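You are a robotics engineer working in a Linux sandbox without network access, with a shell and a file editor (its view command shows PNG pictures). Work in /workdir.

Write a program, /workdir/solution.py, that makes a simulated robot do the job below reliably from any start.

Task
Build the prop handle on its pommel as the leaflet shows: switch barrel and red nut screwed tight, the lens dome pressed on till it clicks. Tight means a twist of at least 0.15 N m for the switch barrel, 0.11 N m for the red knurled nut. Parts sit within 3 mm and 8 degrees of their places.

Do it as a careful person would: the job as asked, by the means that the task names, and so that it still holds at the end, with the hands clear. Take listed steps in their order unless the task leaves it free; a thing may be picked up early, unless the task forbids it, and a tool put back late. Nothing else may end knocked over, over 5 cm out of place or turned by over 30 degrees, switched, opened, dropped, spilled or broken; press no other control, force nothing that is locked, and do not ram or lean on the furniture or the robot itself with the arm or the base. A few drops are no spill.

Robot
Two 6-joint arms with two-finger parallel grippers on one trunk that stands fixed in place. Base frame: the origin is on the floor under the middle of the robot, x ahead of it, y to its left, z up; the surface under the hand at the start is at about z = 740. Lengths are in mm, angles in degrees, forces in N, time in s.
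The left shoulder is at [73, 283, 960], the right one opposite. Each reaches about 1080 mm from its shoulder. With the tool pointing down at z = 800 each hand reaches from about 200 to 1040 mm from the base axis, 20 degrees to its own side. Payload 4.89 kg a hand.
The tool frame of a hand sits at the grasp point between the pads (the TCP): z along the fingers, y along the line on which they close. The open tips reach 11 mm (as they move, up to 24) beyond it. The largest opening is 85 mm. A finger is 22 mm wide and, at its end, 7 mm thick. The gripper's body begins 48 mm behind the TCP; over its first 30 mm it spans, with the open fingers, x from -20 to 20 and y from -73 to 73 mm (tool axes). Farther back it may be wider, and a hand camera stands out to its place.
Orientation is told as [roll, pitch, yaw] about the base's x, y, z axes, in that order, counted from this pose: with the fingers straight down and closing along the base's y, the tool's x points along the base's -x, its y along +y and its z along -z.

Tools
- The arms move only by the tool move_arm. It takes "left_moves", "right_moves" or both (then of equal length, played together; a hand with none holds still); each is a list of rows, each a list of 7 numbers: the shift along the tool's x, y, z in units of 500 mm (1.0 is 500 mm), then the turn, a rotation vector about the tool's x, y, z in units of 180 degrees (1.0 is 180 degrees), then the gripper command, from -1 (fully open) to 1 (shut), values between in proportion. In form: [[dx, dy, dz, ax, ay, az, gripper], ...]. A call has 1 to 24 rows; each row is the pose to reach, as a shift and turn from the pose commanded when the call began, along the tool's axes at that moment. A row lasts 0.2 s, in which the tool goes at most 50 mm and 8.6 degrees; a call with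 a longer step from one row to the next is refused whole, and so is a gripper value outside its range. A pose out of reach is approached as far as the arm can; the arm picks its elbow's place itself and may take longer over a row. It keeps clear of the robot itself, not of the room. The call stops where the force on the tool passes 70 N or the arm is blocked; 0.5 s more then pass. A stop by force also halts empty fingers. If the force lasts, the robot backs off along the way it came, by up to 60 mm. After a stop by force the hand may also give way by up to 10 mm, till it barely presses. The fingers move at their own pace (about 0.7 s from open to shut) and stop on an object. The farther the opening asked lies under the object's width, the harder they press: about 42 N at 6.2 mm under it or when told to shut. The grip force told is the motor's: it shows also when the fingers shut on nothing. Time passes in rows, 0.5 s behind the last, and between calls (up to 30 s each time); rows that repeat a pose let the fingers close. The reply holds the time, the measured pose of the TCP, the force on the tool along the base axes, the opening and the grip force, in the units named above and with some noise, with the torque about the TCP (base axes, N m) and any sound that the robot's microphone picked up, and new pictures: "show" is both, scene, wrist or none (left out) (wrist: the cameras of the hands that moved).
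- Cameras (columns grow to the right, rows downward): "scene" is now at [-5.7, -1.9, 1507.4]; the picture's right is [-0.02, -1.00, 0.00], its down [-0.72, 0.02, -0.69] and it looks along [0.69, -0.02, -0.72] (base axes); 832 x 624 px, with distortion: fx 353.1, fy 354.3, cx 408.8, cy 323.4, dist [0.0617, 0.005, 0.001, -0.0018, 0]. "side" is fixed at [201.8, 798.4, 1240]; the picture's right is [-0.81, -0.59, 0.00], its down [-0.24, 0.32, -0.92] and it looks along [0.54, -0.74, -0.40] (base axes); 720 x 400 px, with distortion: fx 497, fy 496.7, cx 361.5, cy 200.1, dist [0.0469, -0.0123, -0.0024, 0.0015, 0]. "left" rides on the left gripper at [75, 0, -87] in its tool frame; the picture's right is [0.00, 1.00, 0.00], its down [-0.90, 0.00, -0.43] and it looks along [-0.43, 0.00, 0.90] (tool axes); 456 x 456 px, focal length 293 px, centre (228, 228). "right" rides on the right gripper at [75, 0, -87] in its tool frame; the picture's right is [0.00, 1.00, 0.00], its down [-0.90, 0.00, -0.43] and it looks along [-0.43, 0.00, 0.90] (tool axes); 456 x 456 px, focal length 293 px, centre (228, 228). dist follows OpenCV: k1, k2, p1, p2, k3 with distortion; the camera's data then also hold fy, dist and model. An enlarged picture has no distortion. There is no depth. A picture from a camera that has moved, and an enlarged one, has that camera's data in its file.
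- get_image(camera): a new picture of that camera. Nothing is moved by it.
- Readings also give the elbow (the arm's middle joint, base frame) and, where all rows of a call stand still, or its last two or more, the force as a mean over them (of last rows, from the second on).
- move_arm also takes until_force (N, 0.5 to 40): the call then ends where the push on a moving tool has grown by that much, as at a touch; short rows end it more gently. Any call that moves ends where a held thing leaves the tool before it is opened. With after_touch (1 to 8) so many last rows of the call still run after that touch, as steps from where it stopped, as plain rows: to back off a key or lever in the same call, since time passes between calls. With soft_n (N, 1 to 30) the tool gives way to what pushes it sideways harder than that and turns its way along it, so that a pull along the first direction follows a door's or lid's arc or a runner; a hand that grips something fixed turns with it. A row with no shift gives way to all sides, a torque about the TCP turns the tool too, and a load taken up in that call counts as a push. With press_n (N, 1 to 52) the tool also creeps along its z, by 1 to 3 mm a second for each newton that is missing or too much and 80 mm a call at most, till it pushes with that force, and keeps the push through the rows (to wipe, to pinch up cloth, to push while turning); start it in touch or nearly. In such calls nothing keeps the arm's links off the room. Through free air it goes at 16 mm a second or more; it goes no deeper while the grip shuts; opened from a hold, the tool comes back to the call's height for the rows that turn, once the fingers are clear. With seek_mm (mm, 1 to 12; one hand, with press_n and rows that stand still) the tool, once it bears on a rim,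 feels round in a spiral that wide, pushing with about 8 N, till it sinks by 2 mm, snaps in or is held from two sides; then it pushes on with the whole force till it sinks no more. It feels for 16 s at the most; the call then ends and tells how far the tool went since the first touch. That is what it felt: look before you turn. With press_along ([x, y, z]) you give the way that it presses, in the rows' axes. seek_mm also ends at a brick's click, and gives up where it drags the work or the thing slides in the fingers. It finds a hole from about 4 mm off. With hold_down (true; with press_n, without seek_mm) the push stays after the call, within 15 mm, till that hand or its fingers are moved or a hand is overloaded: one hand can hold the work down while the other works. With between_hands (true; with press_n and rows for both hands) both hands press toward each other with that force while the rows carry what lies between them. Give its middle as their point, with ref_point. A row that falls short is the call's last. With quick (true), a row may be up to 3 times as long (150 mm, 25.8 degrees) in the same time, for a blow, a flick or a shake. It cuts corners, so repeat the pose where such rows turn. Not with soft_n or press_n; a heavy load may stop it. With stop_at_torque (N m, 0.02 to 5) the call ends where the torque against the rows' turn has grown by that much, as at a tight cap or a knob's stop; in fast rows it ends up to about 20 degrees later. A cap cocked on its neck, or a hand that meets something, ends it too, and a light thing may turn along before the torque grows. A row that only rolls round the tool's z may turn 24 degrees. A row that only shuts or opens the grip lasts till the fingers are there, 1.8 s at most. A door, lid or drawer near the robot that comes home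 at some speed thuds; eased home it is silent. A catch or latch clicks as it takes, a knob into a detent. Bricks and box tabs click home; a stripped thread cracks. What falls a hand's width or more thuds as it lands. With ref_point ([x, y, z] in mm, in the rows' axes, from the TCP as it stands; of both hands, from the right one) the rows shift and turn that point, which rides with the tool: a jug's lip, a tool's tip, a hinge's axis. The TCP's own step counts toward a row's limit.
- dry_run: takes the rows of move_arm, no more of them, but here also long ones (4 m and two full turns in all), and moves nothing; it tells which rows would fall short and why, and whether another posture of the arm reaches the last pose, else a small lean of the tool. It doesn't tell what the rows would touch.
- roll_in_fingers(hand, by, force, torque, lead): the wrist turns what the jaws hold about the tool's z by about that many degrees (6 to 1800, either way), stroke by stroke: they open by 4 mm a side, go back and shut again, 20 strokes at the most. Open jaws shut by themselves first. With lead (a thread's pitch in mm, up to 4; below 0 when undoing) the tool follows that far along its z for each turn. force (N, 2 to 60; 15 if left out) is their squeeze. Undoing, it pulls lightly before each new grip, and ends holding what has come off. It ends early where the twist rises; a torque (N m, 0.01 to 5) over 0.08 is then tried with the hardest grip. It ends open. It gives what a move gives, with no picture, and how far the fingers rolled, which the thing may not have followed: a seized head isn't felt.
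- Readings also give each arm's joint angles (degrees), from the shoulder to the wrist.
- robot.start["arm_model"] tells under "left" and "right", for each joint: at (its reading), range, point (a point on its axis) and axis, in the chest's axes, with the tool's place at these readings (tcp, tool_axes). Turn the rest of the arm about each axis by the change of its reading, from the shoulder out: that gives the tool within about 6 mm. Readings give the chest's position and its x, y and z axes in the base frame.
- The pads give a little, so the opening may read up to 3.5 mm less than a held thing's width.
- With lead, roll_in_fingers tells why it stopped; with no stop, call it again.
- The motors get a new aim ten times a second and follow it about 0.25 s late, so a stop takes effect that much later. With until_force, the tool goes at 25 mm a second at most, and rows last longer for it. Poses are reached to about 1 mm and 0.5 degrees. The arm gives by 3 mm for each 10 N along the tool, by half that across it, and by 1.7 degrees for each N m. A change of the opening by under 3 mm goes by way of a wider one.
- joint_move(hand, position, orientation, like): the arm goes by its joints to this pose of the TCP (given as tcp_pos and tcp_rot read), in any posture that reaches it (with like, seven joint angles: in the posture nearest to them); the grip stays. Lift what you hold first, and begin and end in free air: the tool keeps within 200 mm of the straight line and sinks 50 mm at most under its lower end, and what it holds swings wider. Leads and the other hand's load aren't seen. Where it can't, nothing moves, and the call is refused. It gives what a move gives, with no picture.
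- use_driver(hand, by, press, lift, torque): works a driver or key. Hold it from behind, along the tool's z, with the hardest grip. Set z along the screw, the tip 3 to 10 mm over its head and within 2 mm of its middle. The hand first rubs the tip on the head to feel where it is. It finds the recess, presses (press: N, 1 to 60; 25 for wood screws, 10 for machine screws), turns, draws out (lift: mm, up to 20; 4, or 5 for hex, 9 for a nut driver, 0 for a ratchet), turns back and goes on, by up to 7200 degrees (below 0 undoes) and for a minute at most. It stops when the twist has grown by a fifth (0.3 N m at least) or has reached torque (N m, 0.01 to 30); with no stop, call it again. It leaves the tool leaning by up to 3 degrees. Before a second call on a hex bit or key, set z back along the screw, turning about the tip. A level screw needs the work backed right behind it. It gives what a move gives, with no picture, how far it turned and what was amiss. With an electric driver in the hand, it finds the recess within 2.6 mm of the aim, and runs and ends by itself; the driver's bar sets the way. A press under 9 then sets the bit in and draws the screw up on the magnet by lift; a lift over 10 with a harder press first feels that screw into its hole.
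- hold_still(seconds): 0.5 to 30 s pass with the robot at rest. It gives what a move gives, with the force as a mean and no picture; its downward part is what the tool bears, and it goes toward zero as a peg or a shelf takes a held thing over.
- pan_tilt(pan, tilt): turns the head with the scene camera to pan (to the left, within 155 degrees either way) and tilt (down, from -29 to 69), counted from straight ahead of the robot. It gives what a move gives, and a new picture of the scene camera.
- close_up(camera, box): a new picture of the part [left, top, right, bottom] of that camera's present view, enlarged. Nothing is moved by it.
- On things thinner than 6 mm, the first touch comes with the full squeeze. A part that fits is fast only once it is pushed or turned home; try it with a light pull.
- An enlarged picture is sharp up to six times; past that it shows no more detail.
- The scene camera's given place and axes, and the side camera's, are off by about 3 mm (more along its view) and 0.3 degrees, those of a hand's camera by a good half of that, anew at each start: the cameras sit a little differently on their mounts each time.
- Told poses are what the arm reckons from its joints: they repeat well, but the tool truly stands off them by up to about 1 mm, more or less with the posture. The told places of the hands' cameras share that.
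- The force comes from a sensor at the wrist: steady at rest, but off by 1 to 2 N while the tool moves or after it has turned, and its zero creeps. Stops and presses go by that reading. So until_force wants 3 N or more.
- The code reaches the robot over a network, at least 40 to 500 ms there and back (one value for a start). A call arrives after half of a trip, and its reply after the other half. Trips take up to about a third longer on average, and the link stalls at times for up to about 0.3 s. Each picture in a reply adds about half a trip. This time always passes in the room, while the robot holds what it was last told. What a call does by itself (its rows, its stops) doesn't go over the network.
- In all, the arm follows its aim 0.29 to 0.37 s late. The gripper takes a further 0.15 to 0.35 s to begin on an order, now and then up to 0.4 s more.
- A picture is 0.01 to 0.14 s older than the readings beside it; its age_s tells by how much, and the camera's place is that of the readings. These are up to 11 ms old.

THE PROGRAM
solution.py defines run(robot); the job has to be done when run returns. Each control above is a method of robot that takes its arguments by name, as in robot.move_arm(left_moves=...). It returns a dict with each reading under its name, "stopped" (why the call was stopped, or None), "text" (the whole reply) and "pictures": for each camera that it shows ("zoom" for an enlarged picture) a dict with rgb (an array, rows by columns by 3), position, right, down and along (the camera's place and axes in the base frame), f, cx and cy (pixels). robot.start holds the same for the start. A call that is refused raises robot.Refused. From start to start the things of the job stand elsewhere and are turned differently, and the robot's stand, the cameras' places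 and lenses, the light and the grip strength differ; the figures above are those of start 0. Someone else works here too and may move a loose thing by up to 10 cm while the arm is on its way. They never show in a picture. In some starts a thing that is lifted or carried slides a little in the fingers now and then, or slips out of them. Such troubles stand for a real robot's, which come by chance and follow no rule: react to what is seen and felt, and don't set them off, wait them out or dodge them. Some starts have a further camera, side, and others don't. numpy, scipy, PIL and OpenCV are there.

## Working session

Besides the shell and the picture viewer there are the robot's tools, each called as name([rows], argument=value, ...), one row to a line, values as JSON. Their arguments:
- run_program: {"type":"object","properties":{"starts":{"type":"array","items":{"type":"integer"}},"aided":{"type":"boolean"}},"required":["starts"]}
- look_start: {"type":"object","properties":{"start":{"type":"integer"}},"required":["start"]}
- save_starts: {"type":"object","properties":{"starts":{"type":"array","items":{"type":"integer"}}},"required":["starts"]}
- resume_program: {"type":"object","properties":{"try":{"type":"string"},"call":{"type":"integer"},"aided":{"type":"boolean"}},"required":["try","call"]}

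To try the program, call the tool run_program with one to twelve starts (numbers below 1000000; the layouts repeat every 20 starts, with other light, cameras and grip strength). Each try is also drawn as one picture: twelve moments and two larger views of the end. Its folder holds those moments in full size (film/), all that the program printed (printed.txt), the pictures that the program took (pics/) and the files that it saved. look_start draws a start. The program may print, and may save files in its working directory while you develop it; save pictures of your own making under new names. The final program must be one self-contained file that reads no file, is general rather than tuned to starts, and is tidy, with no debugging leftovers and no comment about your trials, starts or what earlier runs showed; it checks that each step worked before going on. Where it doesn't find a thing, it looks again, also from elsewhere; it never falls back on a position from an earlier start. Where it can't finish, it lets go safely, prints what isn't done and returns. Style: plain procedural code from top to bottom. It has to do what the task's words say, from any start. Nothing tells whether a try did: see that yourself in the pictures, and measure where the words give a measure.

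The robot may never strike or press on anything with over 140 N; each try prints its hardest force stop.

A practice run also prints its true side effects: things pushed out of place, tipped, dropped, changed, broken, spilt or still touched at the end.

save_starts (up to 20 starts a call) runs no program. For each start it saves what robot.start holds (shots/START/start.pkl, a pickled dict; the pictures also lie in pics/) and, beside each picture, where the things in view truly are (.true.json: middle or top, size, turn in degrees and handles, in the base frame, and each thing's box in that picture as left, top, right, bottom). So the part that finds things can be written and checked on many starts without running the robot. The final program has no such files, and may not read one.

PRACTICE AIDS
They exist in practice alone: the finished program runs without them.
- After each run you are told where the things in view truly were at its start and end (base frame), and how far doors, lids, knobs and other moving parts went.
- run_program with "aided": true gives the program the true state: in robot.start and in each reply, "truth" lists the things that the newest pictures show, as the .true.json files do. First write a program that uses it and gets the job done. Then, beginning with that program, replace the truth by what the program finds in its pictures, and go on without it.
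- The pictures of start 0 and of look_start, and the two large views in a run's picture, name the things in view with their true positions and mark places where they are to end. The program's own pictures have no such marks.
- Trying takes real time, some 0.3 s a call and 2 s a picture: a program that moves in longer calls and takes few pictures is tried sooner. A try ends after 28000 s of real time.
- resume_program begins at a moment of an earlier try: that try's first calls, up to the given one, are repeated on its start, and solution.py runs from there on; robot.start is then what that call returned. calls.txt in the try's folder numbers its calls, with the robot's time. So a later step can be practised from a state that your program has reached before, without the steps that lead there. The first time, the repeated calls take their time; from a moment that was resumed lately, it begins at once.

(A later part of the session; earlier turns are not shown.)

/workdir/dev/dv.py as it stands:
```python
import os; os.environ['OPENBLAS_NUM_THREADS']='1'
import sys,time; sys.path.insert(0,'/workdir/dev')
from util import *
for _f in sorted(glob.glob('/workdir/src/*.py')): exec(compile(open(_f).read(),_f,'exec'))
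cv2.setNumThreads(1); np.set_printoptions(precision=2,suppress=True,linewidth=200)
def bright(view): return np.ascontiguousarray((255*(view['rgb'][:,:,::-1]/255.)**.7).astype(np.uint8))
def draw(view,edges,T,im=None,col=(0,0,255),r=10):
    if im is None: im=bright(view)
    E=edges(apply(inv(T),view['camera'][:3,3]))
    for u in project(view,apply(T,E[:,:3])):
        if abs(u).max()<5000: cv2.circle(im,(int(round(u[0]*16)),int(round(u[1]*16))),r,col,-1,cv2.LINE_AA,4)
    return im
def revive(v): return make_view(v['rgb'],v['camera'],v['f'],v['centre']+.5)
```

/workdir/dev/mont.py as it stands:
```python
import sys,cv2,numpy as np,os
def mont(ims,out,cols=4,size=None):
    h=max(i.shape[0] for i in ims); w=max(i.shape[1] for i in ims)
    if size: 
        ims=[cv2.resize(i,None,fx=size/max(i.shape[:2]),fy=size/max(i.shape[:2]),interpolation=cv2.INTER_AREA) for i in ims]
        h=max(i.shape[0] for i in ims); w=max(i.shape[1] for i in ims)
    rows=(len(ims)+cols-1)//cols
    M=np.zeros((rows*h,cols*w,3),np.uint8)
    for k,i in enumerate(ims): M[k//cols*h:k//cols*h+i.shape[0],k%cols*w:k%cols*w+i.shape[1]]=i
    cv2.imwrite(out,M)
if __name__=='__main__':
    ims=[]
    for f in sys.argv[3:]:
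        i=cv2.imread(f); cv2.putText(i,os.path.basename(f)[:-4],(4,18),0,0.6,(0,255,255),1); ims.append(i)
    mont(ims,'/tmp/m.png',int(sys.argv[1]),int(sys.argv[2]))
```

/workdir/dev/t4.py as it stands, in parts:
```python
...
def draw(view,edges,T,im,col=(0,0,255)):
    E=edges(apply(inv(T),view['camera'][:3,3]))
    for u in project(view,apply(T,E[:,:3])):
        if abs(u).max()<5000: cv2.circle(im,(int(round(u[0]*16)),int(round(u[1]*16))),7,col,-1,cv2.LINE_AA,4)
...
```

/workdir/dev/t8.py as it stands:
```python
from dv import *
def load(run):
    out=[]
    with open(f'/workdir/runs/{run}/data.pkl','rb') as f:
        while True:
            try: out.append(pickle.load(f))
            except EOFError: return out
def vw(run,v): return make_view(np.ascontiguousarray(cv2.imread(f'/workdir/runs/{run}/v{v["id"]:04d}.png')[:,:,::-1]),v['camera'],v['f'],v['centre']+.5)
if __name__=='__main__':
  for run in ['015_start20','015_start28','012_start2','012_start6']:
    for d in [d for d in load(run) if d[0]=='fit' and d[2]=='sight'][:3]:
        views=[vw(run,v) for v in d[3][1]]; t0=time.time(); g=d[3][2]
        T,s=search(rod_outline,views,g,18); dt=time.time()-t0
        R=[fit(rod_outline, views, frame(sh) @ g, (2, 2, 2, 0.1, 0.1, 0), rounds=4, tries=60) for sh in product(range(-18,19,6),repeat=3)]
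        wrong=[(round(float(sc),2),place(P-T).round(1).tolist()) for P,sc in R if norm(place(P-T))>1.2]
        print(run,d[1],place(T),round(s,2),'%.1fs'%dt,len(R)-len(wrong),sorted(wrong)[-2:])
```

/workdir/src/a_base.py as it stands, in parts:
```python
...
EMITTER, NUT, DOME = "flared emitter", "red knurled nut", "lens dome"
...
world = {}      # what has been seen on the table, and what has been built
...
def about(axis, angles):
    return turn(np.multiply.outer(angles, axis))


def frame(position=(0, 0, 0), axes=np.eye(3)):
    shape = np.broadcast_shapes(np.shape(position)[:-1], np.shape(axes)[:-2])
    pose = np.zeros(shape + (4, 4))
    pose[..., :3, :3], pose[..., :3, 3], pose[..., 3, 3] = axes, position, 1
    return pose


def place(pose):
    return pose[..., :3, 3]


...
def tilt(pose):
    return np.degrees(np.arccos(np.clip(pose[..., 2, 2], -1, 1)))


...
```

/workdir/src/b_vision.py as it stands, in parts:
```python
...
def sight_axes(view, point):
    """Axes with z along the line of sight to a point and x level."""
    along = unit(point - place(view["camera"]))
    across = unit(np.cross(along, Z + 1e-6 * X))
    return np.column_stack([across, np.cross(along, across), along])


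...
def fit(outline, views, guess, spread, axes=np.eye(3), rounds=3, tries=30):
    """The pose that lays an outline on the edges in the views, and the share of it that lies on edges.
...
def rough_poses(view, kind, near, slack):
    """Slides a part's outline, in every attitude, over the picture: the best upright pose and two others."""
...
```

```bash
cd /workdir && ls pics | head; ls runs/001*/ runs/001*/pics runs/002*/pics 2>/dev/null| head -40; sed -n '/build switch barrel/,/build green/p' runs/019_start43/trace.txt | cut -c1-700
```

```text
runs/002_start0/pics:
000_left.json
000_left.png
000_right.json
000_right.png
000_scene.json
000_scene.png
000_side.json
000_side.png
001_zoom.json
001_zoom.png
002_zoom.json
002_zoom.png
003_zoom.json
003_zoom.png
004_zoom.json
004_zoom.png
005_zoom.json
005_zoom.png
006_zoom.json
006_zoom.png
007_zoom.json
007_zoom.png
008_zoom.json
008_zoom.png
 238  395.1  build switch barrel
 238  395.1   pick (switch barrel <648.8 13.2 771.6 t0.0 y-89> 0.66)
 238  395.1    plan (right <648.8 13.2 852.7 t0.0v y-119> True) grip <0.0 0.0 81.1 t0.0v y-30> [ 26.   0.   0. -35.] 0.0s
 242  402.0    recognise #242 switch barrel -> (<648.5 13.5 771.6 t0.0 y-29> 0.60)
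 242  402.0    recognise #242 switch barrel -> (<648.5 13.5 771.6 t0.0 y-29> 0.60)
 242  402.0    find_marker #242 switch barrel -> (<648.5 13.5 771.6 t0.0 y-29> 0.00)
 242  402.0    plan (left <648.5 13.5 852.7 t0.0v y61> True) grip <-0.0 -0.0 81.1 t0.0v y30> [-24.   0.   0.  95.] 0.0s
 246  412.6    recognise #246 switch barrel -> (<648.2 12.7 771.6 t0.0 y151> 0.59)
 246  412.6    recognise #246 switch barrel -> (<648.2 12.7 771.6 t0.0 y151> 0.59)
 246  412.6    find_marker #246 switch barrel -> (<648.2 12.7 771.6 t0.0 y35> 0.55)
 246  412.6    plan (left <648.2 12.7 852.7 t0.0v y65> True) grip <0.0 0.0 81.1 t0.0v y30> [-24.   0.   0.  91.] 0.0s
 248  417.9    feel 0 <647.7 13.0 852.6 t0.4v y65> err [-0.49  0.27 -0.08] F [-0.5  0.   0.2]
 249  419.8    grip 7.6 36.9 F [-0.3  0.1 -0.1]
 250  421.4   thread_on left
 250  421.4    line_up left
 255  429.1     search (#253 #255) (<688.9 -52.1 898.5 t0.0 y-0> 0.59) d [ 0.29 -0.06 -1.32]
 255  429.1     look_in_hand left
 256  429.1      fit (#256) (<696.9 -81.9 939.0 t5.8 y153> 0.58) d [ 0.27  0.05 -1.01]
 256  429.1      fit (#256) (<697.0 -81.9 938.7 t5.6 y153> 0.58) d [ 0.38  0.06 -1.33]
 260  437.4    feel 3.49 <688.3 -52.2 995.1 t0.2v y-179> err [ 0.   -0.17  3.48] F [ 0.1 -0.1  0.2]
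 261  439.0    press 6  [688.3, -52.2, 995.0] [0.1, 0.2, 5.7]
 262  442.6     press 6  [688.6, -52.0, 994.6] [5.1, 0.0, 4.4]
 263  446.3     press 6  [690.6, -52.7, 994.4] [5.7, 2.2, 6.7]
 263  446.3    wind None <690.6 -52.7 994.4 t0.1v y-12> F [5.7 2.2 6.7] -0.09
 266  451.1   run_down right switch barrel
 272  462.7    search (#270 #272) (<688.3 -51.9 1005.1 t0.0 y0> 0.55) d [-0.23  0.09  2.47]
 275  469.5    feel 0 <688.5 -52.1 995.3 t0.1v y-160> err [ 0.16 -0.17  0.24] F [ 0.3 -0.4 -0.1]
 277  473.7    grip 7.6 36.6 F [ 0.8 -4.9 -1.2]
 279  479.3    wind None <688.3 -51.9 993.6 t0.1v y40> F [-1.7  6.3 -0.2] -0.27
 283  487.8    grip 7.6 36.8 F [ 0.9 -4.5 -1.2]
 285  493.4    wind None <688.8 -52.2 993.7 t0.2v y40> F [-2.   7.   2.4] -0.25
 289  501.5    grip 7.3 37.0 F [ 1.1 -4.9 -0.9]
 291  507.1    wind None <687.6 -51.8 992.3 t0.1v y40> F [-0.5  7.4 -0.6] -0.29
 295  515.2    grip 7.6 36.6 F [-0.2 -4.8 -1.1]
 297  521.6    wind None <688.3 -51.5 991.2 t0.1v y40> F [-1.9  7.2 -0.4] -0.28
 301  531.1    grip 7.3 37.3 F [ 0.  -4.4 -2.1]
 303  536.7    wind None <688.7 -52.4 990.4 t0.3v y40> F [-3.2  7.6 -1. ] -0.21
 306  542.1   inspect right
 309  545.2    fit (#309) (<688.3 -51.6 909.3 t0.1 y152> 0.65) d [-0.24  0.42 -0.29]
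 309  545.2    find_marker #309 switch barrel -> (<688.3 -51.6 909.3 t0.1 y162> 0.57)
 309  545.2   reach_in 45
 312  552.7    feel 0 <682.4 -50.9 920.2 t30.0v y162> err [-0.06 -0.86 -0.5 ] F [-0.2  0.2 -0.6]
 317  559.3    grip 35.3 36.2 F [-0.2 -0.6 -0.1]
 334  581.2   tighten False [-0.27, -0.26, -0.25, -0.25, -0.3, -0.27, -0.28, -0.26, -0.21, -0.25, -0.04, 0.0, 0.0, -0.01, -0.01, 0.13, 0.13, 0.08, 0.08, 0.05, 0.05, 0.08, 0.08, 0.03, 0.03, 0.08, 0.08, 0.01, 0.01, 0.06, 0.06, -0.04, -0.04, 0.0, 0.0, 0.03, 0.03, 0.05, 0.05, -0.14, -0.13, -0.08]
 336  584.0   run_down right switch barrel
 341  590.0    search (#339 #341) (<688.1 -51.9 1000.6 t0.0 y-0> 0.63) d [-0.44  0.09 -1.95]
 344  597.1    feel 0 <688.2 -52.3 990.5 t0.4v y-160> err [ 0.08 -0.36 -0.14] F [ 0.  -0.7  0.1]
 346  601.1    grip 7.6 36.7 F [ 0.9 -4.2 -0.2]
 348  606.7    wind None <687.6 -52.0 990.6 t0.2v y40> F [-1.3  7.   0.3] -0.23
 351  612.4   inspect right
 354  615.4    fit (#354) (<688.5 -51.6 909.1 t0.1 y162> 0.67) d [-0.09  0.4  -0.54]
 354  615.4    find_marker #354 switch barrel -> (<688.5 -51.6 909.1 t0.1 y130> 0.58)
 354  615.4   reach_in 45
 357  624.2    feel 0 <692.6 -56.6 920.7 t29.8v y130> err [-0.09  0.33  0.  ] F [ 0.1 -0.6  0.3]
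 362  630.9    grip 35.6 36.6 F [ 0.3 -0.4  0.5]
 379  653.8   tighten True [-0.23, -0.26, -0.02, 0.0, -0.04, 0.15, 0.15, 0.23, 0.23, 0.22, 0.22, 0.15, 0.15, 0.09, 0.09, 0.14, 0.14, 0.18, 0.18, 0.11, 0.11, 0.17, 0.17, 0.12, 0.12, 0.13, 0.13, 0.16, 0.16, 0.15, 0.15, -0.12, -0.13, -0.11]
 380  655.4  state
 380  655.4  build green light ring
```

```bash
cd /workdir && python dev/mont.py 3 660 runs/002_start0/pics/00[1-6]_zoom.png; for s in 40 41 42 45 49; do echo == $s; sed -n '/build switch barrel/,/build green/p' runs/019_start$s/trace.txt | sed -n '/thread_on/,$p' | grep -E 'fit|find_marker|tighten|press|search' | cut -c1-420; done
```

```text
== 40
 231  465.0     search (#229 #231) (<788.0 -2.1 899.4 t0.1 y0> 0.80) d [ 0.13 -0.34 -0.14]
 232  465.0      fit (#232) (<768.4 -28.6 937.2 t5.9 y151> 0.54) d [ 0.12  0.24 -0.9 ]
 232  465.0      fit (#232) (<768.5 -28.7 936.8 t5.8 y151> 0.55) d [ 0.24  0.16 -1.24]
 237  476.4    press 6  [788.2, -2.3, 994.8] [-0.4, -0.6, 5.2]
 238  480.3     press 6  [788.4, -1.5, 994.3] [-1.3, 1.1, 4.4]
 245  493.8    search (#243 #245) (<788.2 -1.5 1004.2 t0.0 y0> 0.57) d [0.35 0.23 1.87]
 282  585.8    fit (#282) (<788.3 -1.6 908.1 t0.1 y152> 0.59) d [ 0.37  0.16 -1.21]
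 282  585.8    find_marker #282 switch barrel -> (<788.3 -1.6 908.1 t0.1 y-166> 0.60)
 299  616.9   tighten True [0.1, 0.09, 0.11, 0.09, 0.08, 0.08, 0.13, 0.09, 0.13, 0.08, 0.07, 0.03, 0.03, 0.26, 0.26, 0.22, 0.22, 0.2, 0.2, 0.32, 0.32, 0.34, 0.34, 0.01, 0.01, -0.0]
== 41
 220  333.6     search (#218 #220) (<688.4 -52.1 899.0 t0.0 y0> 0.62) d [-0.43 -0.28  0.92]
 221  333.6      fit (#221) (<696.4 -81.3 939.0 t5.7 y152> 0.55) d [-0.3   0.03  0.57]
 221  333.6      fit (#221) (<696.3 -81.3 939.3 t5.8 y152> 0.55) d [-0.37  0.03  0.82]
 226  342.4    press 6  [688.1, -52.1, 993.2] [0.2, 0.0, 4.2]
 227  347.3     press 6  [688.9, -51.9, 992.6] [2.0, -4.0, 5.2]
 234  357.9    search (#232 #234) (<688.3 -52.0 1004.3 t0.0 y-0> 0.60) d [-0.54 -0.11  3.47]
 271  436.3    fit (#271) (<688.4 -51.8 909.2 t0.1 y152> 0.66) d [-0.44  0.08  1.34]
 271  436.3    find_marker #271 switch barrel -> (<688.4 -51.8 909.2 t0.1 y-160> 0.58)
 291  462.8   tighten True [-0.02, -0.04, -0.02, -0.03, -0.03, -0.04, 0.01, -0.04, -0.02, -0.03, 0.06, 0.03, 0.02, 0.12, 0.12, 0.13, 0.13, 0.13, 0.13, 0.15, 0.15, 0.2, 0.2, 0.25, 0.25, 0.27, 0.27, 0.34, 0.34, 0.06, 0.08, 0.07]
== 42
 251  409.9     search (#249 #251) (<688.4 -52.2 899.4 t0.1 y0> 0.78) d [0.02 0.06 0.03]
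 252  409.9      fit (#252) (<695.5 -81.2 940.2 t5.7 y152> 0.54) d [ 0.43  0.23 -0.51]
 252  409.9      fit (#252) (<695.5 -81.2 939.9 t5.6 y152> 0.54) d [ 0.51  0.23 -0.8 ]
 257  419.3    press 6  [688.0, -52.2, 995.0] [-0.3, -0.3, 5.8]
 258  424.1     press 6  [688.1, -52.1, 994.5] [0.3, -0.7, 5.6]
 264  433.6    search (#262 #264) (<687.9 -52.4 1004.5 t0.1 y0> 0.55) d [-0.48 -0.18  2.4 ]
 301  512.4    fit (#301) (<688.3 -52.1 908.7 t0.1 y152> 0.61) d [-0.07  0.19 -0.46]
 301  512.4    find_marker #301 switch barrel -> (<688.3 -52.1 908.7 t0.1 y-152> 0.58)
 325  545.9   tighten True [-0.0, 0.0, 0.01, -0.01, -0.01, -0.02, 0.03, -0.02, 0.04, -0.02, 0.02, 0.02, 0.04, 0.11, 0.11, 0.07, 0.07, 0.1, 0.1, 0.13, 0.13, 0.13, 0.13, 0.15, 0.15, 0.22, 0.22, 0.21, 0.21, 0.29, 0.29, 0.25, 0.25, 0.34, 0.34, 0.0, -0.02, -0.02]
== 45
 234  419.7     search (#232 #234) (<638.2 -52.5 899.3 t0.0 y-0> 0.63) d [-0.72  0.1   0.92]
 235  419.7      fit (#235) (<616.4 -77.3 935.9 t5.4 y152> 0.53) d [-0.12 -0.06  0.11]
 235  419.7      fit (#235) (<616.4 -77.3 935.9 t5.4 y152> 0.53) d [-0.12 -0.05  0.14]
 240  430.1    press 6  [637.9, -51.6, 994.4] [0.1, -1.0, 4.0]
 241  433.4     press 6  [638.7, -52.2, 994.1] [1.0, -1.7, 5.0]
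 247  444.3    search (#245 #247) (<638.4 -52.7 1004.2 t0.1 y0> 0.65) d [-0.6  -0.11  3.01]
 284  530.2    fit (#284) (<638.4 -52.4 908.9 t0.2 y152> 0.67) d [-0.57  0.16  0.74]
 284  530.2    find_marker #284 switch barrel -> (<638.4 -52.4 908.9 t0.2 y-166> 0.60)
 302  559.0   tighten True [0.07, 0.06, 0.11, 0.06, 0.09, 0.05, 0.08, 0.06, 0.12, 0.07, 0.03, 0.0, 0.03, 0.21, 0.21, 0.23, 0.23, 0.2, 0.2, 0.25, 0.25, 0.28, 0.28, 0.36, 0.36, 0.05, 0.05, 0.1]
== 49
 241  402.7     search (#239 #241) (<637.9 -102.0 899.2 t0.0 y-0> 0.79) d [-0.29  0.12  0.48]
 242  402.7      fit (#242) (<643.4 -132.0 940.4 t5.7 y154> 0.53) d [-0.24 -0.07  0.15]
 242  402.7      fit (#242) (<643.3 -132.0 940.5 t5.7 y154> 0.54) d [-0.27 -0.07  0.22]
 247  412.7    press 6  [638.6, -102.1, 993.5] [-0.2, -0.1, 4.8]
 248  417.4     press 6  [637.6, -102.6, 993.0] [-3.1, -1.6, 5.3]
 254  427.4    search (#252 #254) (<637.9 -102.3 1004.5 t0.1 y0> 0.62) d [-0.24 -0.18  2.96]
 291  510.5    fit (#291) (<638.0 -102.1 908.6 t0.2 y152> 0.62) d [-0.14  0.02  0.09]
 291  510.5    find_marker #291 switch barrel -> (<638.0 -102.1 908.6 t0.2 y-170> 0.59)
 313  543.5   tighten True [-0.06, -0.06, -0.04, -0.05, -0.01, -0.05, -0.02, -0.05, -0.01, -0.04, -0.01, -0.03, -0.01, 0.04, 0.04, 0.09, 0.09, 0.07, 0.07, 0.11, 0.11, 0.19, 0.19, 0.23, 0.23, 0.21, 0.21, 0.19, 0.19, 0.26, 0.26, 0.36, 0.36, 0.01, 0.0, -0.01]
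```

View /tmp/m.png

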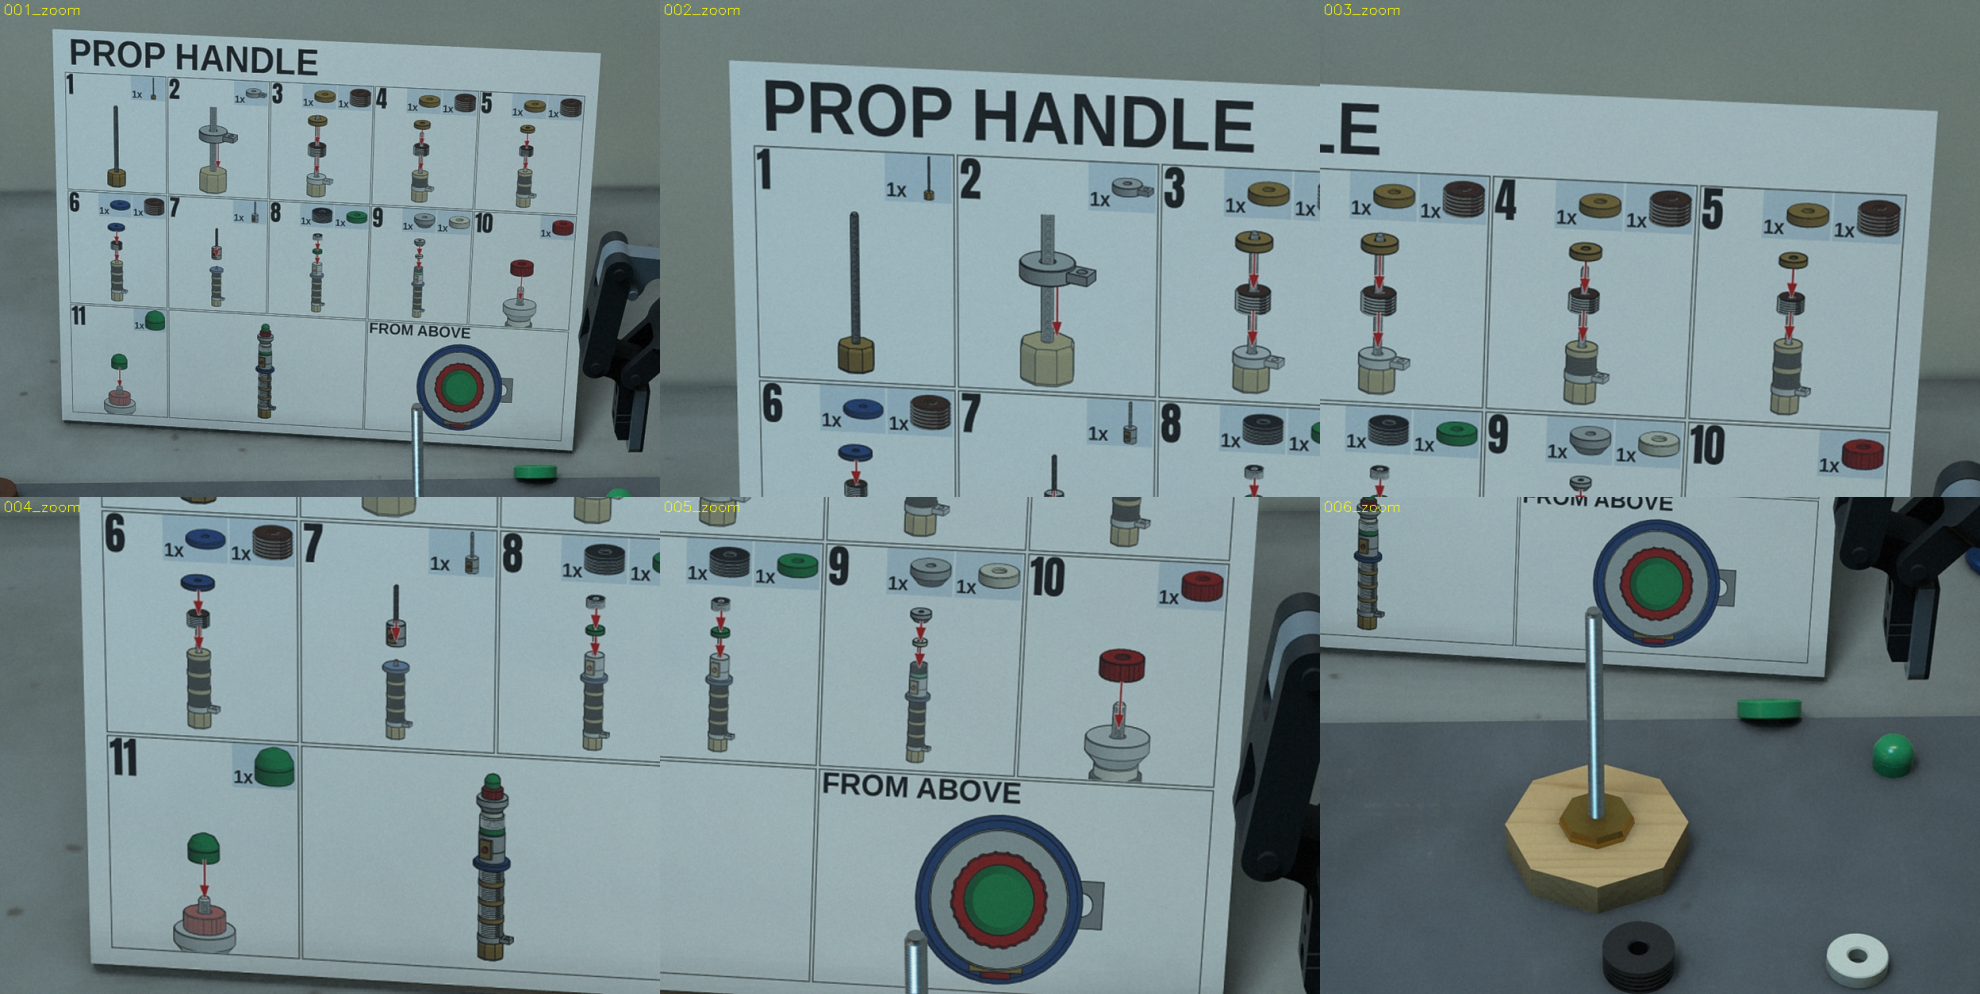

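```bash
cd /workdir && sed -n '/build lens dome/,$p' runs/019_start42/trace.txt | head -64 | cut -c1-200; echo; awk '$1>=100 && $1<=135' runs/019_start43/trace.txt | cut -c1-180
```

```text
 511  874.4  build lens dome
 511  874.4   pick (lens dome <722.9 -421.2 753.6 t47.3 y37> 0.81)
 511  874.4    plan (right <715.6 -419.7 771.6 t47.3v y121> True) grip <9.0 -0.0 17.3 t0.0v y100> [ -4.  43. -21.  39.] 0.9s
 515  882.1    recognise #515 lens dome -> (<722.0 -421.7 753.0 t67.7 y45> 0.49)
 515  882.1    recognise #515 lens dome -> (<722.3 -422.2 752.9 t68.0 y72> 0.48)
 515  882.1    plan (right <715.0 -422.0 773.5 t44.8v y122> True) grip <10.9 0.0 18.7 t24.0v y90> [ -6.  42. -17.  39.] 0.4s
 517  887.0    feel 0 <715.1 -421.9 773.2 t44.9v y122> err [ 0.1   0.05 -0.3 ] F [ 0.3 -0.1 -0.3]
 518  888.6    grip 21.6 19.9 F [ 0.5 -0.1 -0.3]
 519  890.4   thread_on right
 519  890.4    line_up right
 524  896.9     search (#522 #524) (<688.5 -52.2 999.7 t0.0 y-0> 0.65) d [ 0.12  0.05 -0.4 ]
 524  896.9     look_in_hand right
 525  896.9      fit (#525) (<689.2 -76.8 1030.1 t6.4 y70> 0.33) d [-0.05  0.34 -0.52]
 525  896.9      fit (#525) (<689.8 -77.1 1029.0 t0.8 y70> 0.38) d [ 0.56  0.04 -1.61]
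 528  901.6    feel 15.53 <705.3 -59.3 1025.6 t24.5v y160> err [ 0.39 -0.77 15.51] F [0.4 0.2 1.4]
 529  903.2    press 8  [704.2, -59.1, 1025.3] [1.2, 0.2, 7.1]
 530  904.8    line_up right
 534  907.3     search (#532 #534) (<688.2 -52.6 1001.4 t0.0 y0> 0.54) d [-0.14 -0.36  1.26]
 534  907.3     look_in_hand right
 535  907.3      fit (#535) (<690.3 -77.1 1029.4 t5.0 y70> 0.32) d [ 0.36 -0.22 -0.57]
 535  907.3      fit (#535) (<690.5 -77.1 1028.9 t3.6 y70> 0.35) d [ 0.51 -0.25 -1.06]
 539  913.8    feel 13.09 <703.9 -59.2 1025.8 t23.1v y160> err [-0.18 -0.63 13.07] F [-0.6  0.1  1.3]
 540  915.3    press 8  [703.0, -58.5, 1025.4] [0.3, -1.1, 8.6]
 541  932.3    >> the right tool went since the first touch: [-0.5, -0.5, -2.4]
 541  932.3    press 8 3 [702.5, -58.8, 1023.3] [-0.6, 1.0, 9.7]
 543  935.0    line_up right
 547  937.5     search (#545 #547) (<688.6 -52.4 999.1 t0.2 y0> 0.65) d [ 0.22 -0.18 -1.05]
 547  937.5     look_in_hand right
 548  937.5      fit (#548) (<688.9 -77.4 1031.3 t5.1 y70> 0.27) d [-0.59  0.08  1.85]
 548  937.5      fit (#548) (<688.5 -77.1 1033.0 t5.2 y70> 0.31) d [-1.02  0.35  3.55]
 551  942.2    feel 15.08 <704.5 -57.6 1023.9 t21.8v y160> err [-0.11  0.77 15.06] F [-0.1  0.5  1.6]
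 552  943.8    press 8  [703.9, -57.2, 1023.6] [0.2, 0.1, 8.6]
 553  960.8    >> the right tool went since the first touch: [-1.1, 0.3, -0.3]
 553  960.8    press 8 3 [702.8, -57.0, 1023.3] [0.0, 0.4, 8.6]
 555  963.5    !! thread_on RuntimeError('the lens dome does not go on the rod')
 555  963.5  clear_hands
 555  963.5   put_down right <715.0 -422.0 773.5 t44.8v y122>
 558  970.6    feel 0 <715.1 -422.1 778.0 t44.7v y122> err [ 0.1  -0.15  0.5 ] F [-0.3 -0.2  0.3]
 560  973.6    feel 7.60 <714.8 -422.1 774.1 t45.1v y122> err [-0.2  -0.15  7.6 ] F [ 0.6 -0.6  1.1]
 563  980.1  survey
 567  981.3   fit (#567) (<686.2 -49.4 747.4 t0.6 y0> 0.84) d [-2.19  2.88  7.25]
 567  981.3   parts len[721, -421]t48:0.80
 567  981.3  state
 567  981.3  build lens dome
 567  981.3   pick (lens dome <720.9 -421.1 753.5 t47.6 y93> 0.80)
 567  981.3    plan (right <713.6 -419.7 771.6 t47.6v y127> True) grip <9.0 -0.0 17.3 t0.0v y30> [ -5.  45. -18.  33.] 1.0s
 569  987.5    recognise #569 lens dome -> (<719.9 -421.1 753.2 t64.3 y-4> 0.54)
 569  987.5    recognise #569 lens dome -> (<719.9 -421.0 753.2 t64.3 y-4> 0.54)
 569  987.5    plan (right <712.6 -419.2 773.0 t41.1v y125> True) grip <7.9 0.0 19.6 t24.0v y148> [ -5.  38. -17.  38.] 0.5s
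 571  992.5    feel 0 <712.7 -419.5 772.7 t41.1v y125> err [ 0.11 -0.28 -0.25] F [0.  0.1 0.1]
 572  994.0    grip 21.6 20.3 F [ 0.  -1.   3.6]
 573  995.6   thread_on right
 573  995.6    line_up right
 578 1002.4     search (#576 #578) (<688.6 -52.5 999.1 t0.0 y0> 0.58) d [ 0.2  -0.23 -1.  ]
 578 1002.4     look_in_hand right
 579 1002.4      fit (#579) (<689.2 -77.4 1032.3 t5.0 y10> 0.30) d [-1.27  0.77  1.78]
 579 1002.4      fit (#579) (<689.1 -77.3 1032.5 t5.4 y10> 0.31) d [-1.31  0.82  2.  ]
 582 1007.3    feel 17.73 <705.4 -58.7 1027.6 t22.0v y159> err [ 0.48 -0.   17.72] F [ 0.2 -0.1  0.6]
 583 1008.9    press 8  [704.5, -58.6, 1027.4] [1.0, 0.0, 8.2]
 584 1010.2    line_up right
 588 1013.2     search (#586 #588) (<688.3 -52.3 1000.1 t0.0 y-0> 0.63) d [-0.07 -0.08 -0.05]
 588 1013.2     look_in_hand right
 589 1013.2      fit (#589) (<687.6 -76.6 1031.2 t7.0 y10> 0.31) d [-0.42  0.1   1.08]
 589 1013.2      fit (#589) (<687.7 -76.5 1031.1 t9.4 y10> 0.36) d [-0.36  0.13  0.99]

 101  182.7    feel 0 <547.4 -82.4 778.6 t0.3v y165> err [-0.03 -0.27  0.08] F [-0.6 -0.1 -0.1]
 102  184.5    grip 32.8 36.8 F [-0.4  0.1  0.1]
 103  186.3   thread_on left
 103  186.3    line_up left
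 108  191.8     search (#106 #108) (<689.3 -52.1 897.8 t0.0 y-0> 0.69) d [ 0.73 -0.1  -2.02]
 108  191.8     look_in_hand left
 109  191.8      fit (#109) (<689.8 -82.3 930.3 t5.6 y-100> 0.68) d [-0.47  0.06  0.39]
 109  191.8      fit (#109) (<689.8 -82.3 930.3 t5.5 y-100> 0.68) d [-0.48  0.06  0.41]
 113  199.2    feel 11.06 <689.8 -52.2 925.3 t0.8v y170> err [ 0.19 -0.13 11.05] F [ 0.1 -0.2  0.7]
 114  200.8    press 8  [690.0, -52.7, 924.7] [-1.0, 0.1, 8.4]
 116  203.7    line_up left
 121  207.9     search (#119 #121) (<688.9 -52.3 898.4 t0.0 y0> 0.69) d [ 0.35 -0.25 -1.37]
 121  207.9     look_in_hand left
 122  207.9      fit (#122) (<689.1 -81.6 929.2 t6.2 y-100> 0.70) d [-0.03 -0.   -0.01]
 122  207.9      fit (#122) (<689.1 -81.6 929.2 t6.2 y-100> 0.70) d [-0.04 -0.   -0.01]
 126  215.4    feel 10.12 <689.3 -52.8 925.0 t0.7v y170> err [ 0.07 -0.6  10.1 ] F [-0.4  0.2  0.1]
 127  217.0    press 8  [689.9, -52.7, 918.3] [-0.4, 0.0, 0.1]
 128  220.4    feel 0 <689.4 -52.3 854.6 t0.9v y170> err [ 0.17 -0.1  -0.3 ] F [0.  0.1 0. ]
 130  223.9   inspect left
 132  225.5    fit (#132) (<688.2 -51.8 822.4 t0.3 y0> 0.54) d [-0.32  0.21  1.78]
 132  225.5  state
 132  225.5  build brass spacer
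 132  225.5   pick (brass spacer <763.0 -33.3 755.6 t0.0 y-104> 0.82)
 132  225.5    plan (left <763.0 -33.3 776.3 t0.0v y-134> True) grip <0.0 0.0 20.7 t0.0v y-30> [-24.   0.   0. -70.] 0.1s
 135  230.1    recognise #135 brass spacer -> (<763.1 -32.7 755.6 t0.0 y14> 0.79)
 135  230.1    recognise #135 brass spacer -> (<763.1 -32.7 755.6 t0.0 y-44> 0.78)
 135  230.1    plan (left <763.1 -32.7 776.3 t0.0v y-136> True) grip <0.0 -0.0 20.7 t0.0v y-150> [-24.   0.   0. -68.] 0.1s
```

```bash
cd /workdir/dev && cat > t14.py <<'E'
from t8 import *
run='019_start42'; D=load(run); ims=[]
for n in (515,525,535,569,579,589):
    d=[d for d in D if d[0] in('recognise','fit') and d[1]==n][-1]
    v=d[3][0] if d[0]=='recognise' else d[3][1][0]
    view=vw(run,v); cv2.imwrite(f'/tmp/a{n}.png',bright(view)); cv2.imwrite(f'/tmp/a{n}b.png',draw(view,partial(part_outline,DOME),d[5][0]))
E
python t14.py; python mont.py 4 480 /tmp/a{515,525,535,569,579,589}{,b}.png; python -c "
import json
print([t for t in json.load(open('/workdir/shots/2/pics/000_scene.true.json'))['things'] if 'dome' in t['name']])"
```

```text
[{'name': 'green lens dome', 'centre': [724.0, -424.0, 753.0], 'size': [21.0, 21.0, 17.0], 'yaw': -69.0, 'tilt': 36, 'foot_top_z': [738.0, 768.0], 'box': [525, 286, 535, 295]}]
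```

View /tmp/m.png

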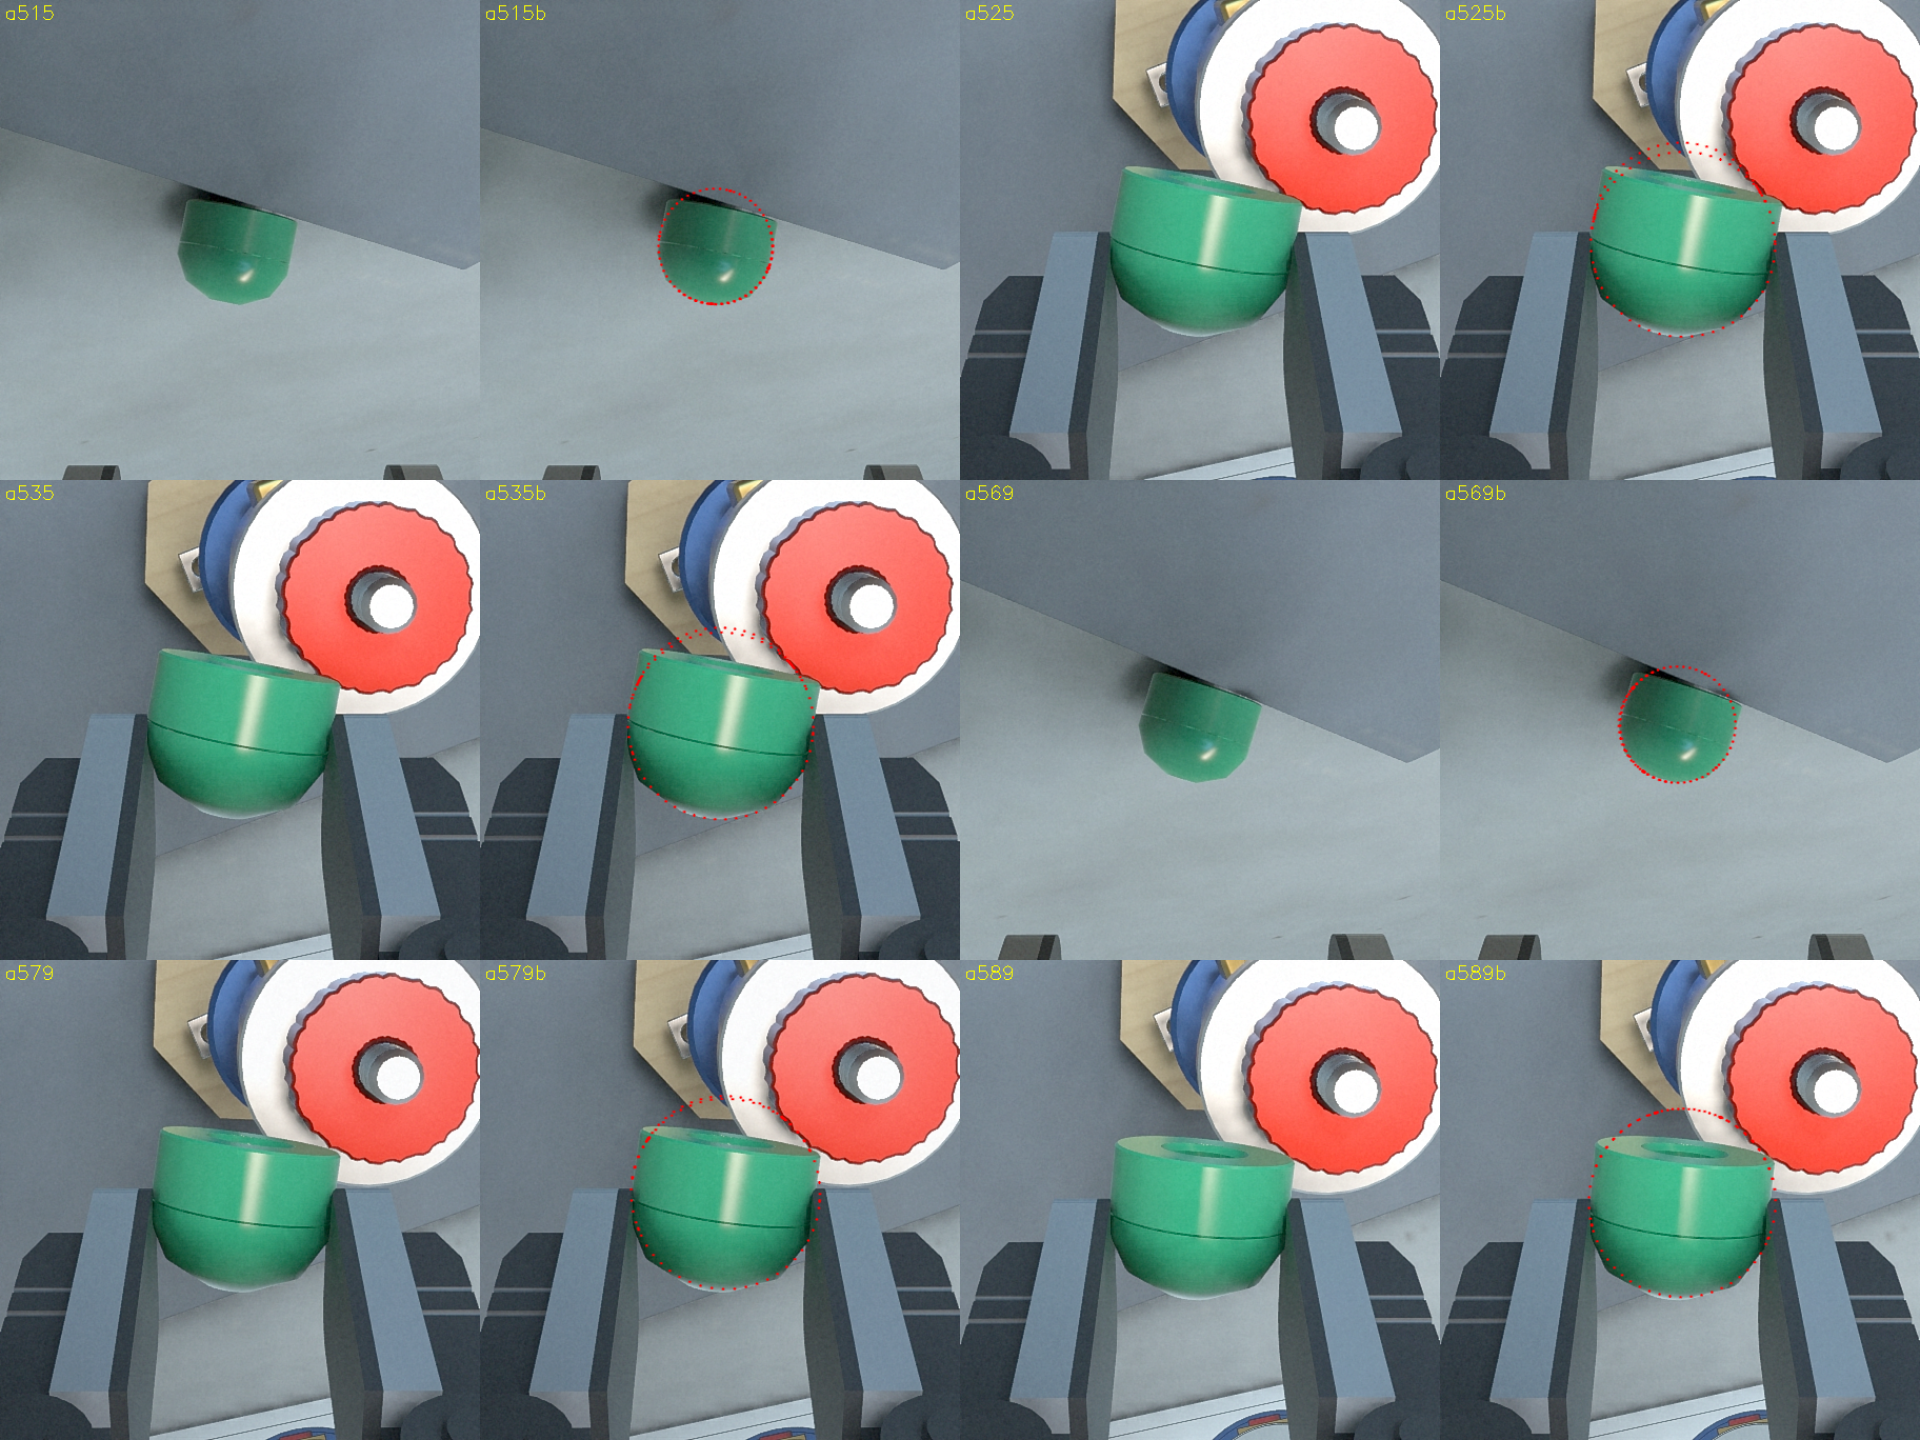

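```bash
cd /workdir/dev && cat > t14.py <<'E'
from t8 import *
ims=[]
runs=sorted(os.path.basename(os.path.dirname(f)) for f in glob.glob('/workdir/runs/*/data.pkl'))
def fib(n):
    k=np.arange(n)+.5; return about(Z,137.5*k)@about(X,np.degrees(np.arccos(1-2*k/n)))
for run in runs:
  try: D=load(run)
  except Exception as e: continue
  seen=set()
  for d in D:
    if d[0]=='view': w=d[3]
    if d[0]=='recognise' and d[3][1]==DOME and d[3][3]==10 and d[1] not in seen:
        seen.add(d[1]); view=vw(run,d[3][0]); world.update(w); near=d[3][2]; old=d[5]
        axes=sight_axes(view,near); t0=time.time()
        R=sorted([fit(partial(part_outline,DOME),[view],frame(place(old[0]),a),(1.5,1.5,6,10,10,10),axes,rounds=4,tries=16) for a in fib(80)],key=lambda r:-r[1])
        b=R[0]; nx=next(r for r in R if r[0][:3,2]@b[0][:3,2]<.96)
        print(run,d[1],'old t%.0f %.2f'%(tilt(old[0]),old[1]),'best t%.0f %.2f'%(tilt(b[0]),b[1]),'view %.0f'%np.degrees(np.arccos(-b[0][:3,2]@axes[:,2])),'next t%.0f %.2f'%(tilt(nx[0]),nx[1]),[int(np.degrees(np.arccos(min(1,p[:3,2]@b[0][:3,2])))) for p in rough_poses(view,DOME,near,10)],'%.1fs'%(time.time()-t0))
E
python t14.py
```

```text
012_start6 1138 old t0 0.78 best t2 0.85 view 23 next t23 0.71 [2, 27, 43] 2.0s
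016_start24 626 old t0 0.78 best t2 0.85 view 23 next t23 0.74 [2, 24, 29] 2.0s
016_start27 586 old t0 0.58 best t66 0.65 view 3 next t1 0.63 [66, 5, 18] 1.8s
016_start27 591 old t0 0.77 best t21 0.81 view 7 next t1 0.79 [20, 2, 15] 1.7s
017_start3 77 old t0 0.81 best t1 0.84 view 61 next t66 0.56 [1, 61, 64] 1.6s
017_start3 79 old t0 0.81 best t1 0.83 view 22 next t23 0.78 [1, 30, 40] 1.4s
017_start5 75 old t0 0.80 best t1 0.84 view 62 next t65 0.61 [1, 62, 69] 1.4s
017_start5 77 old t0 0.80 best t1 0.82 view 22 next t22 0.77 [1, 30, 16] 1.6s
018_start3 72 old t0 0.80 best t1 0.83 view 62 next t63 0.57 [1, 63, 49] 1.4s
018_start3 74 old t0 0.78 best t1 0.81 view 22 next t23 0.75 [1, 30, 41] 1.3s
018_start5 73 old t0 0.80 best t1 0.84 view 60 next t61 0.60 [1, 69, 49] 1.3s
018_start5 75 old t0 0.76 best t2 0.80 view 22 next t25 0.73 [1, 17, 30] 1.4s
019_start40 475 old t0 0.87 best t1 0.88 view 22 next t23 0.80 [1, 23, 25] 1.7s
019_start41 483 old t0 0.80 best t3 0.80 view 28 next t32 0.69 [3, 35, 14] 1.8s
019_start42 515 old t68 0.49 best t33 0.69 view 86 next t64 0.56 [33, 87, 101] 1.4s
019_start42 569 old t64 0.54 best t37 0.66 view 87 next t69 0.58 [36, 103, 90] 1.3s
019_start42 608 old t67 0.50 best t40 0.68 view 92 next t70 0.57 [40, 109, 97] 1.3s
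019_start42 660 old t51 0.54 best t41 0.72 view 81 next t56 0.60 [41, 85, 84] 1.3s
019_start42 700 old t52 0.52 best t48 0.71 view 83 next t57 0.55 [47, 86, 98] 1.4s
019_start42 753 old t24 0.60 best t49 0.69 view 54 next t29 0.67 [48, 66, 59] 1.2s
019_start42 755 old t46 0.62 best t48 0.73 view 67 next t46 0.67 [47, 72, 75] 1.2s
019_start42 757 old t20 0.62 best t49 0.68 view 49 next t18 0.66 [49, 52, 39] 1.2s
019_start42 759 old t43 0.61 best t50 0.73 view 63 next t44 0.68 [49, 60, 77] 1.3s
019_start43 565 old t0 0.79 best t2 0.82 view 19 next t18 0.80 [1, 35, 20] 1.3s
019_start43 567 old t0 0.80 best t55 0.83 view 35 next t2 0.83 [54, 27, 39] 1.2s
019_start45 477 old t0 0.83 best t1 0.87 view 63 next t57 0.60 [1, 62, 72] 1.3s
019_start45 479 old t0 0.77 best t2 0.81 view 22 next t21 0.75 [1, 21, 24] 1.2s
019_start49 499 old t0 0.77 best t2 0.82 view 19 next t16 0.82 [1, 35, 20] 1.3s
019_start49 501 old t0 0.79 best t1 0.84 view 22 next t22 0.78 [1, 21, 29] 1.2s
```

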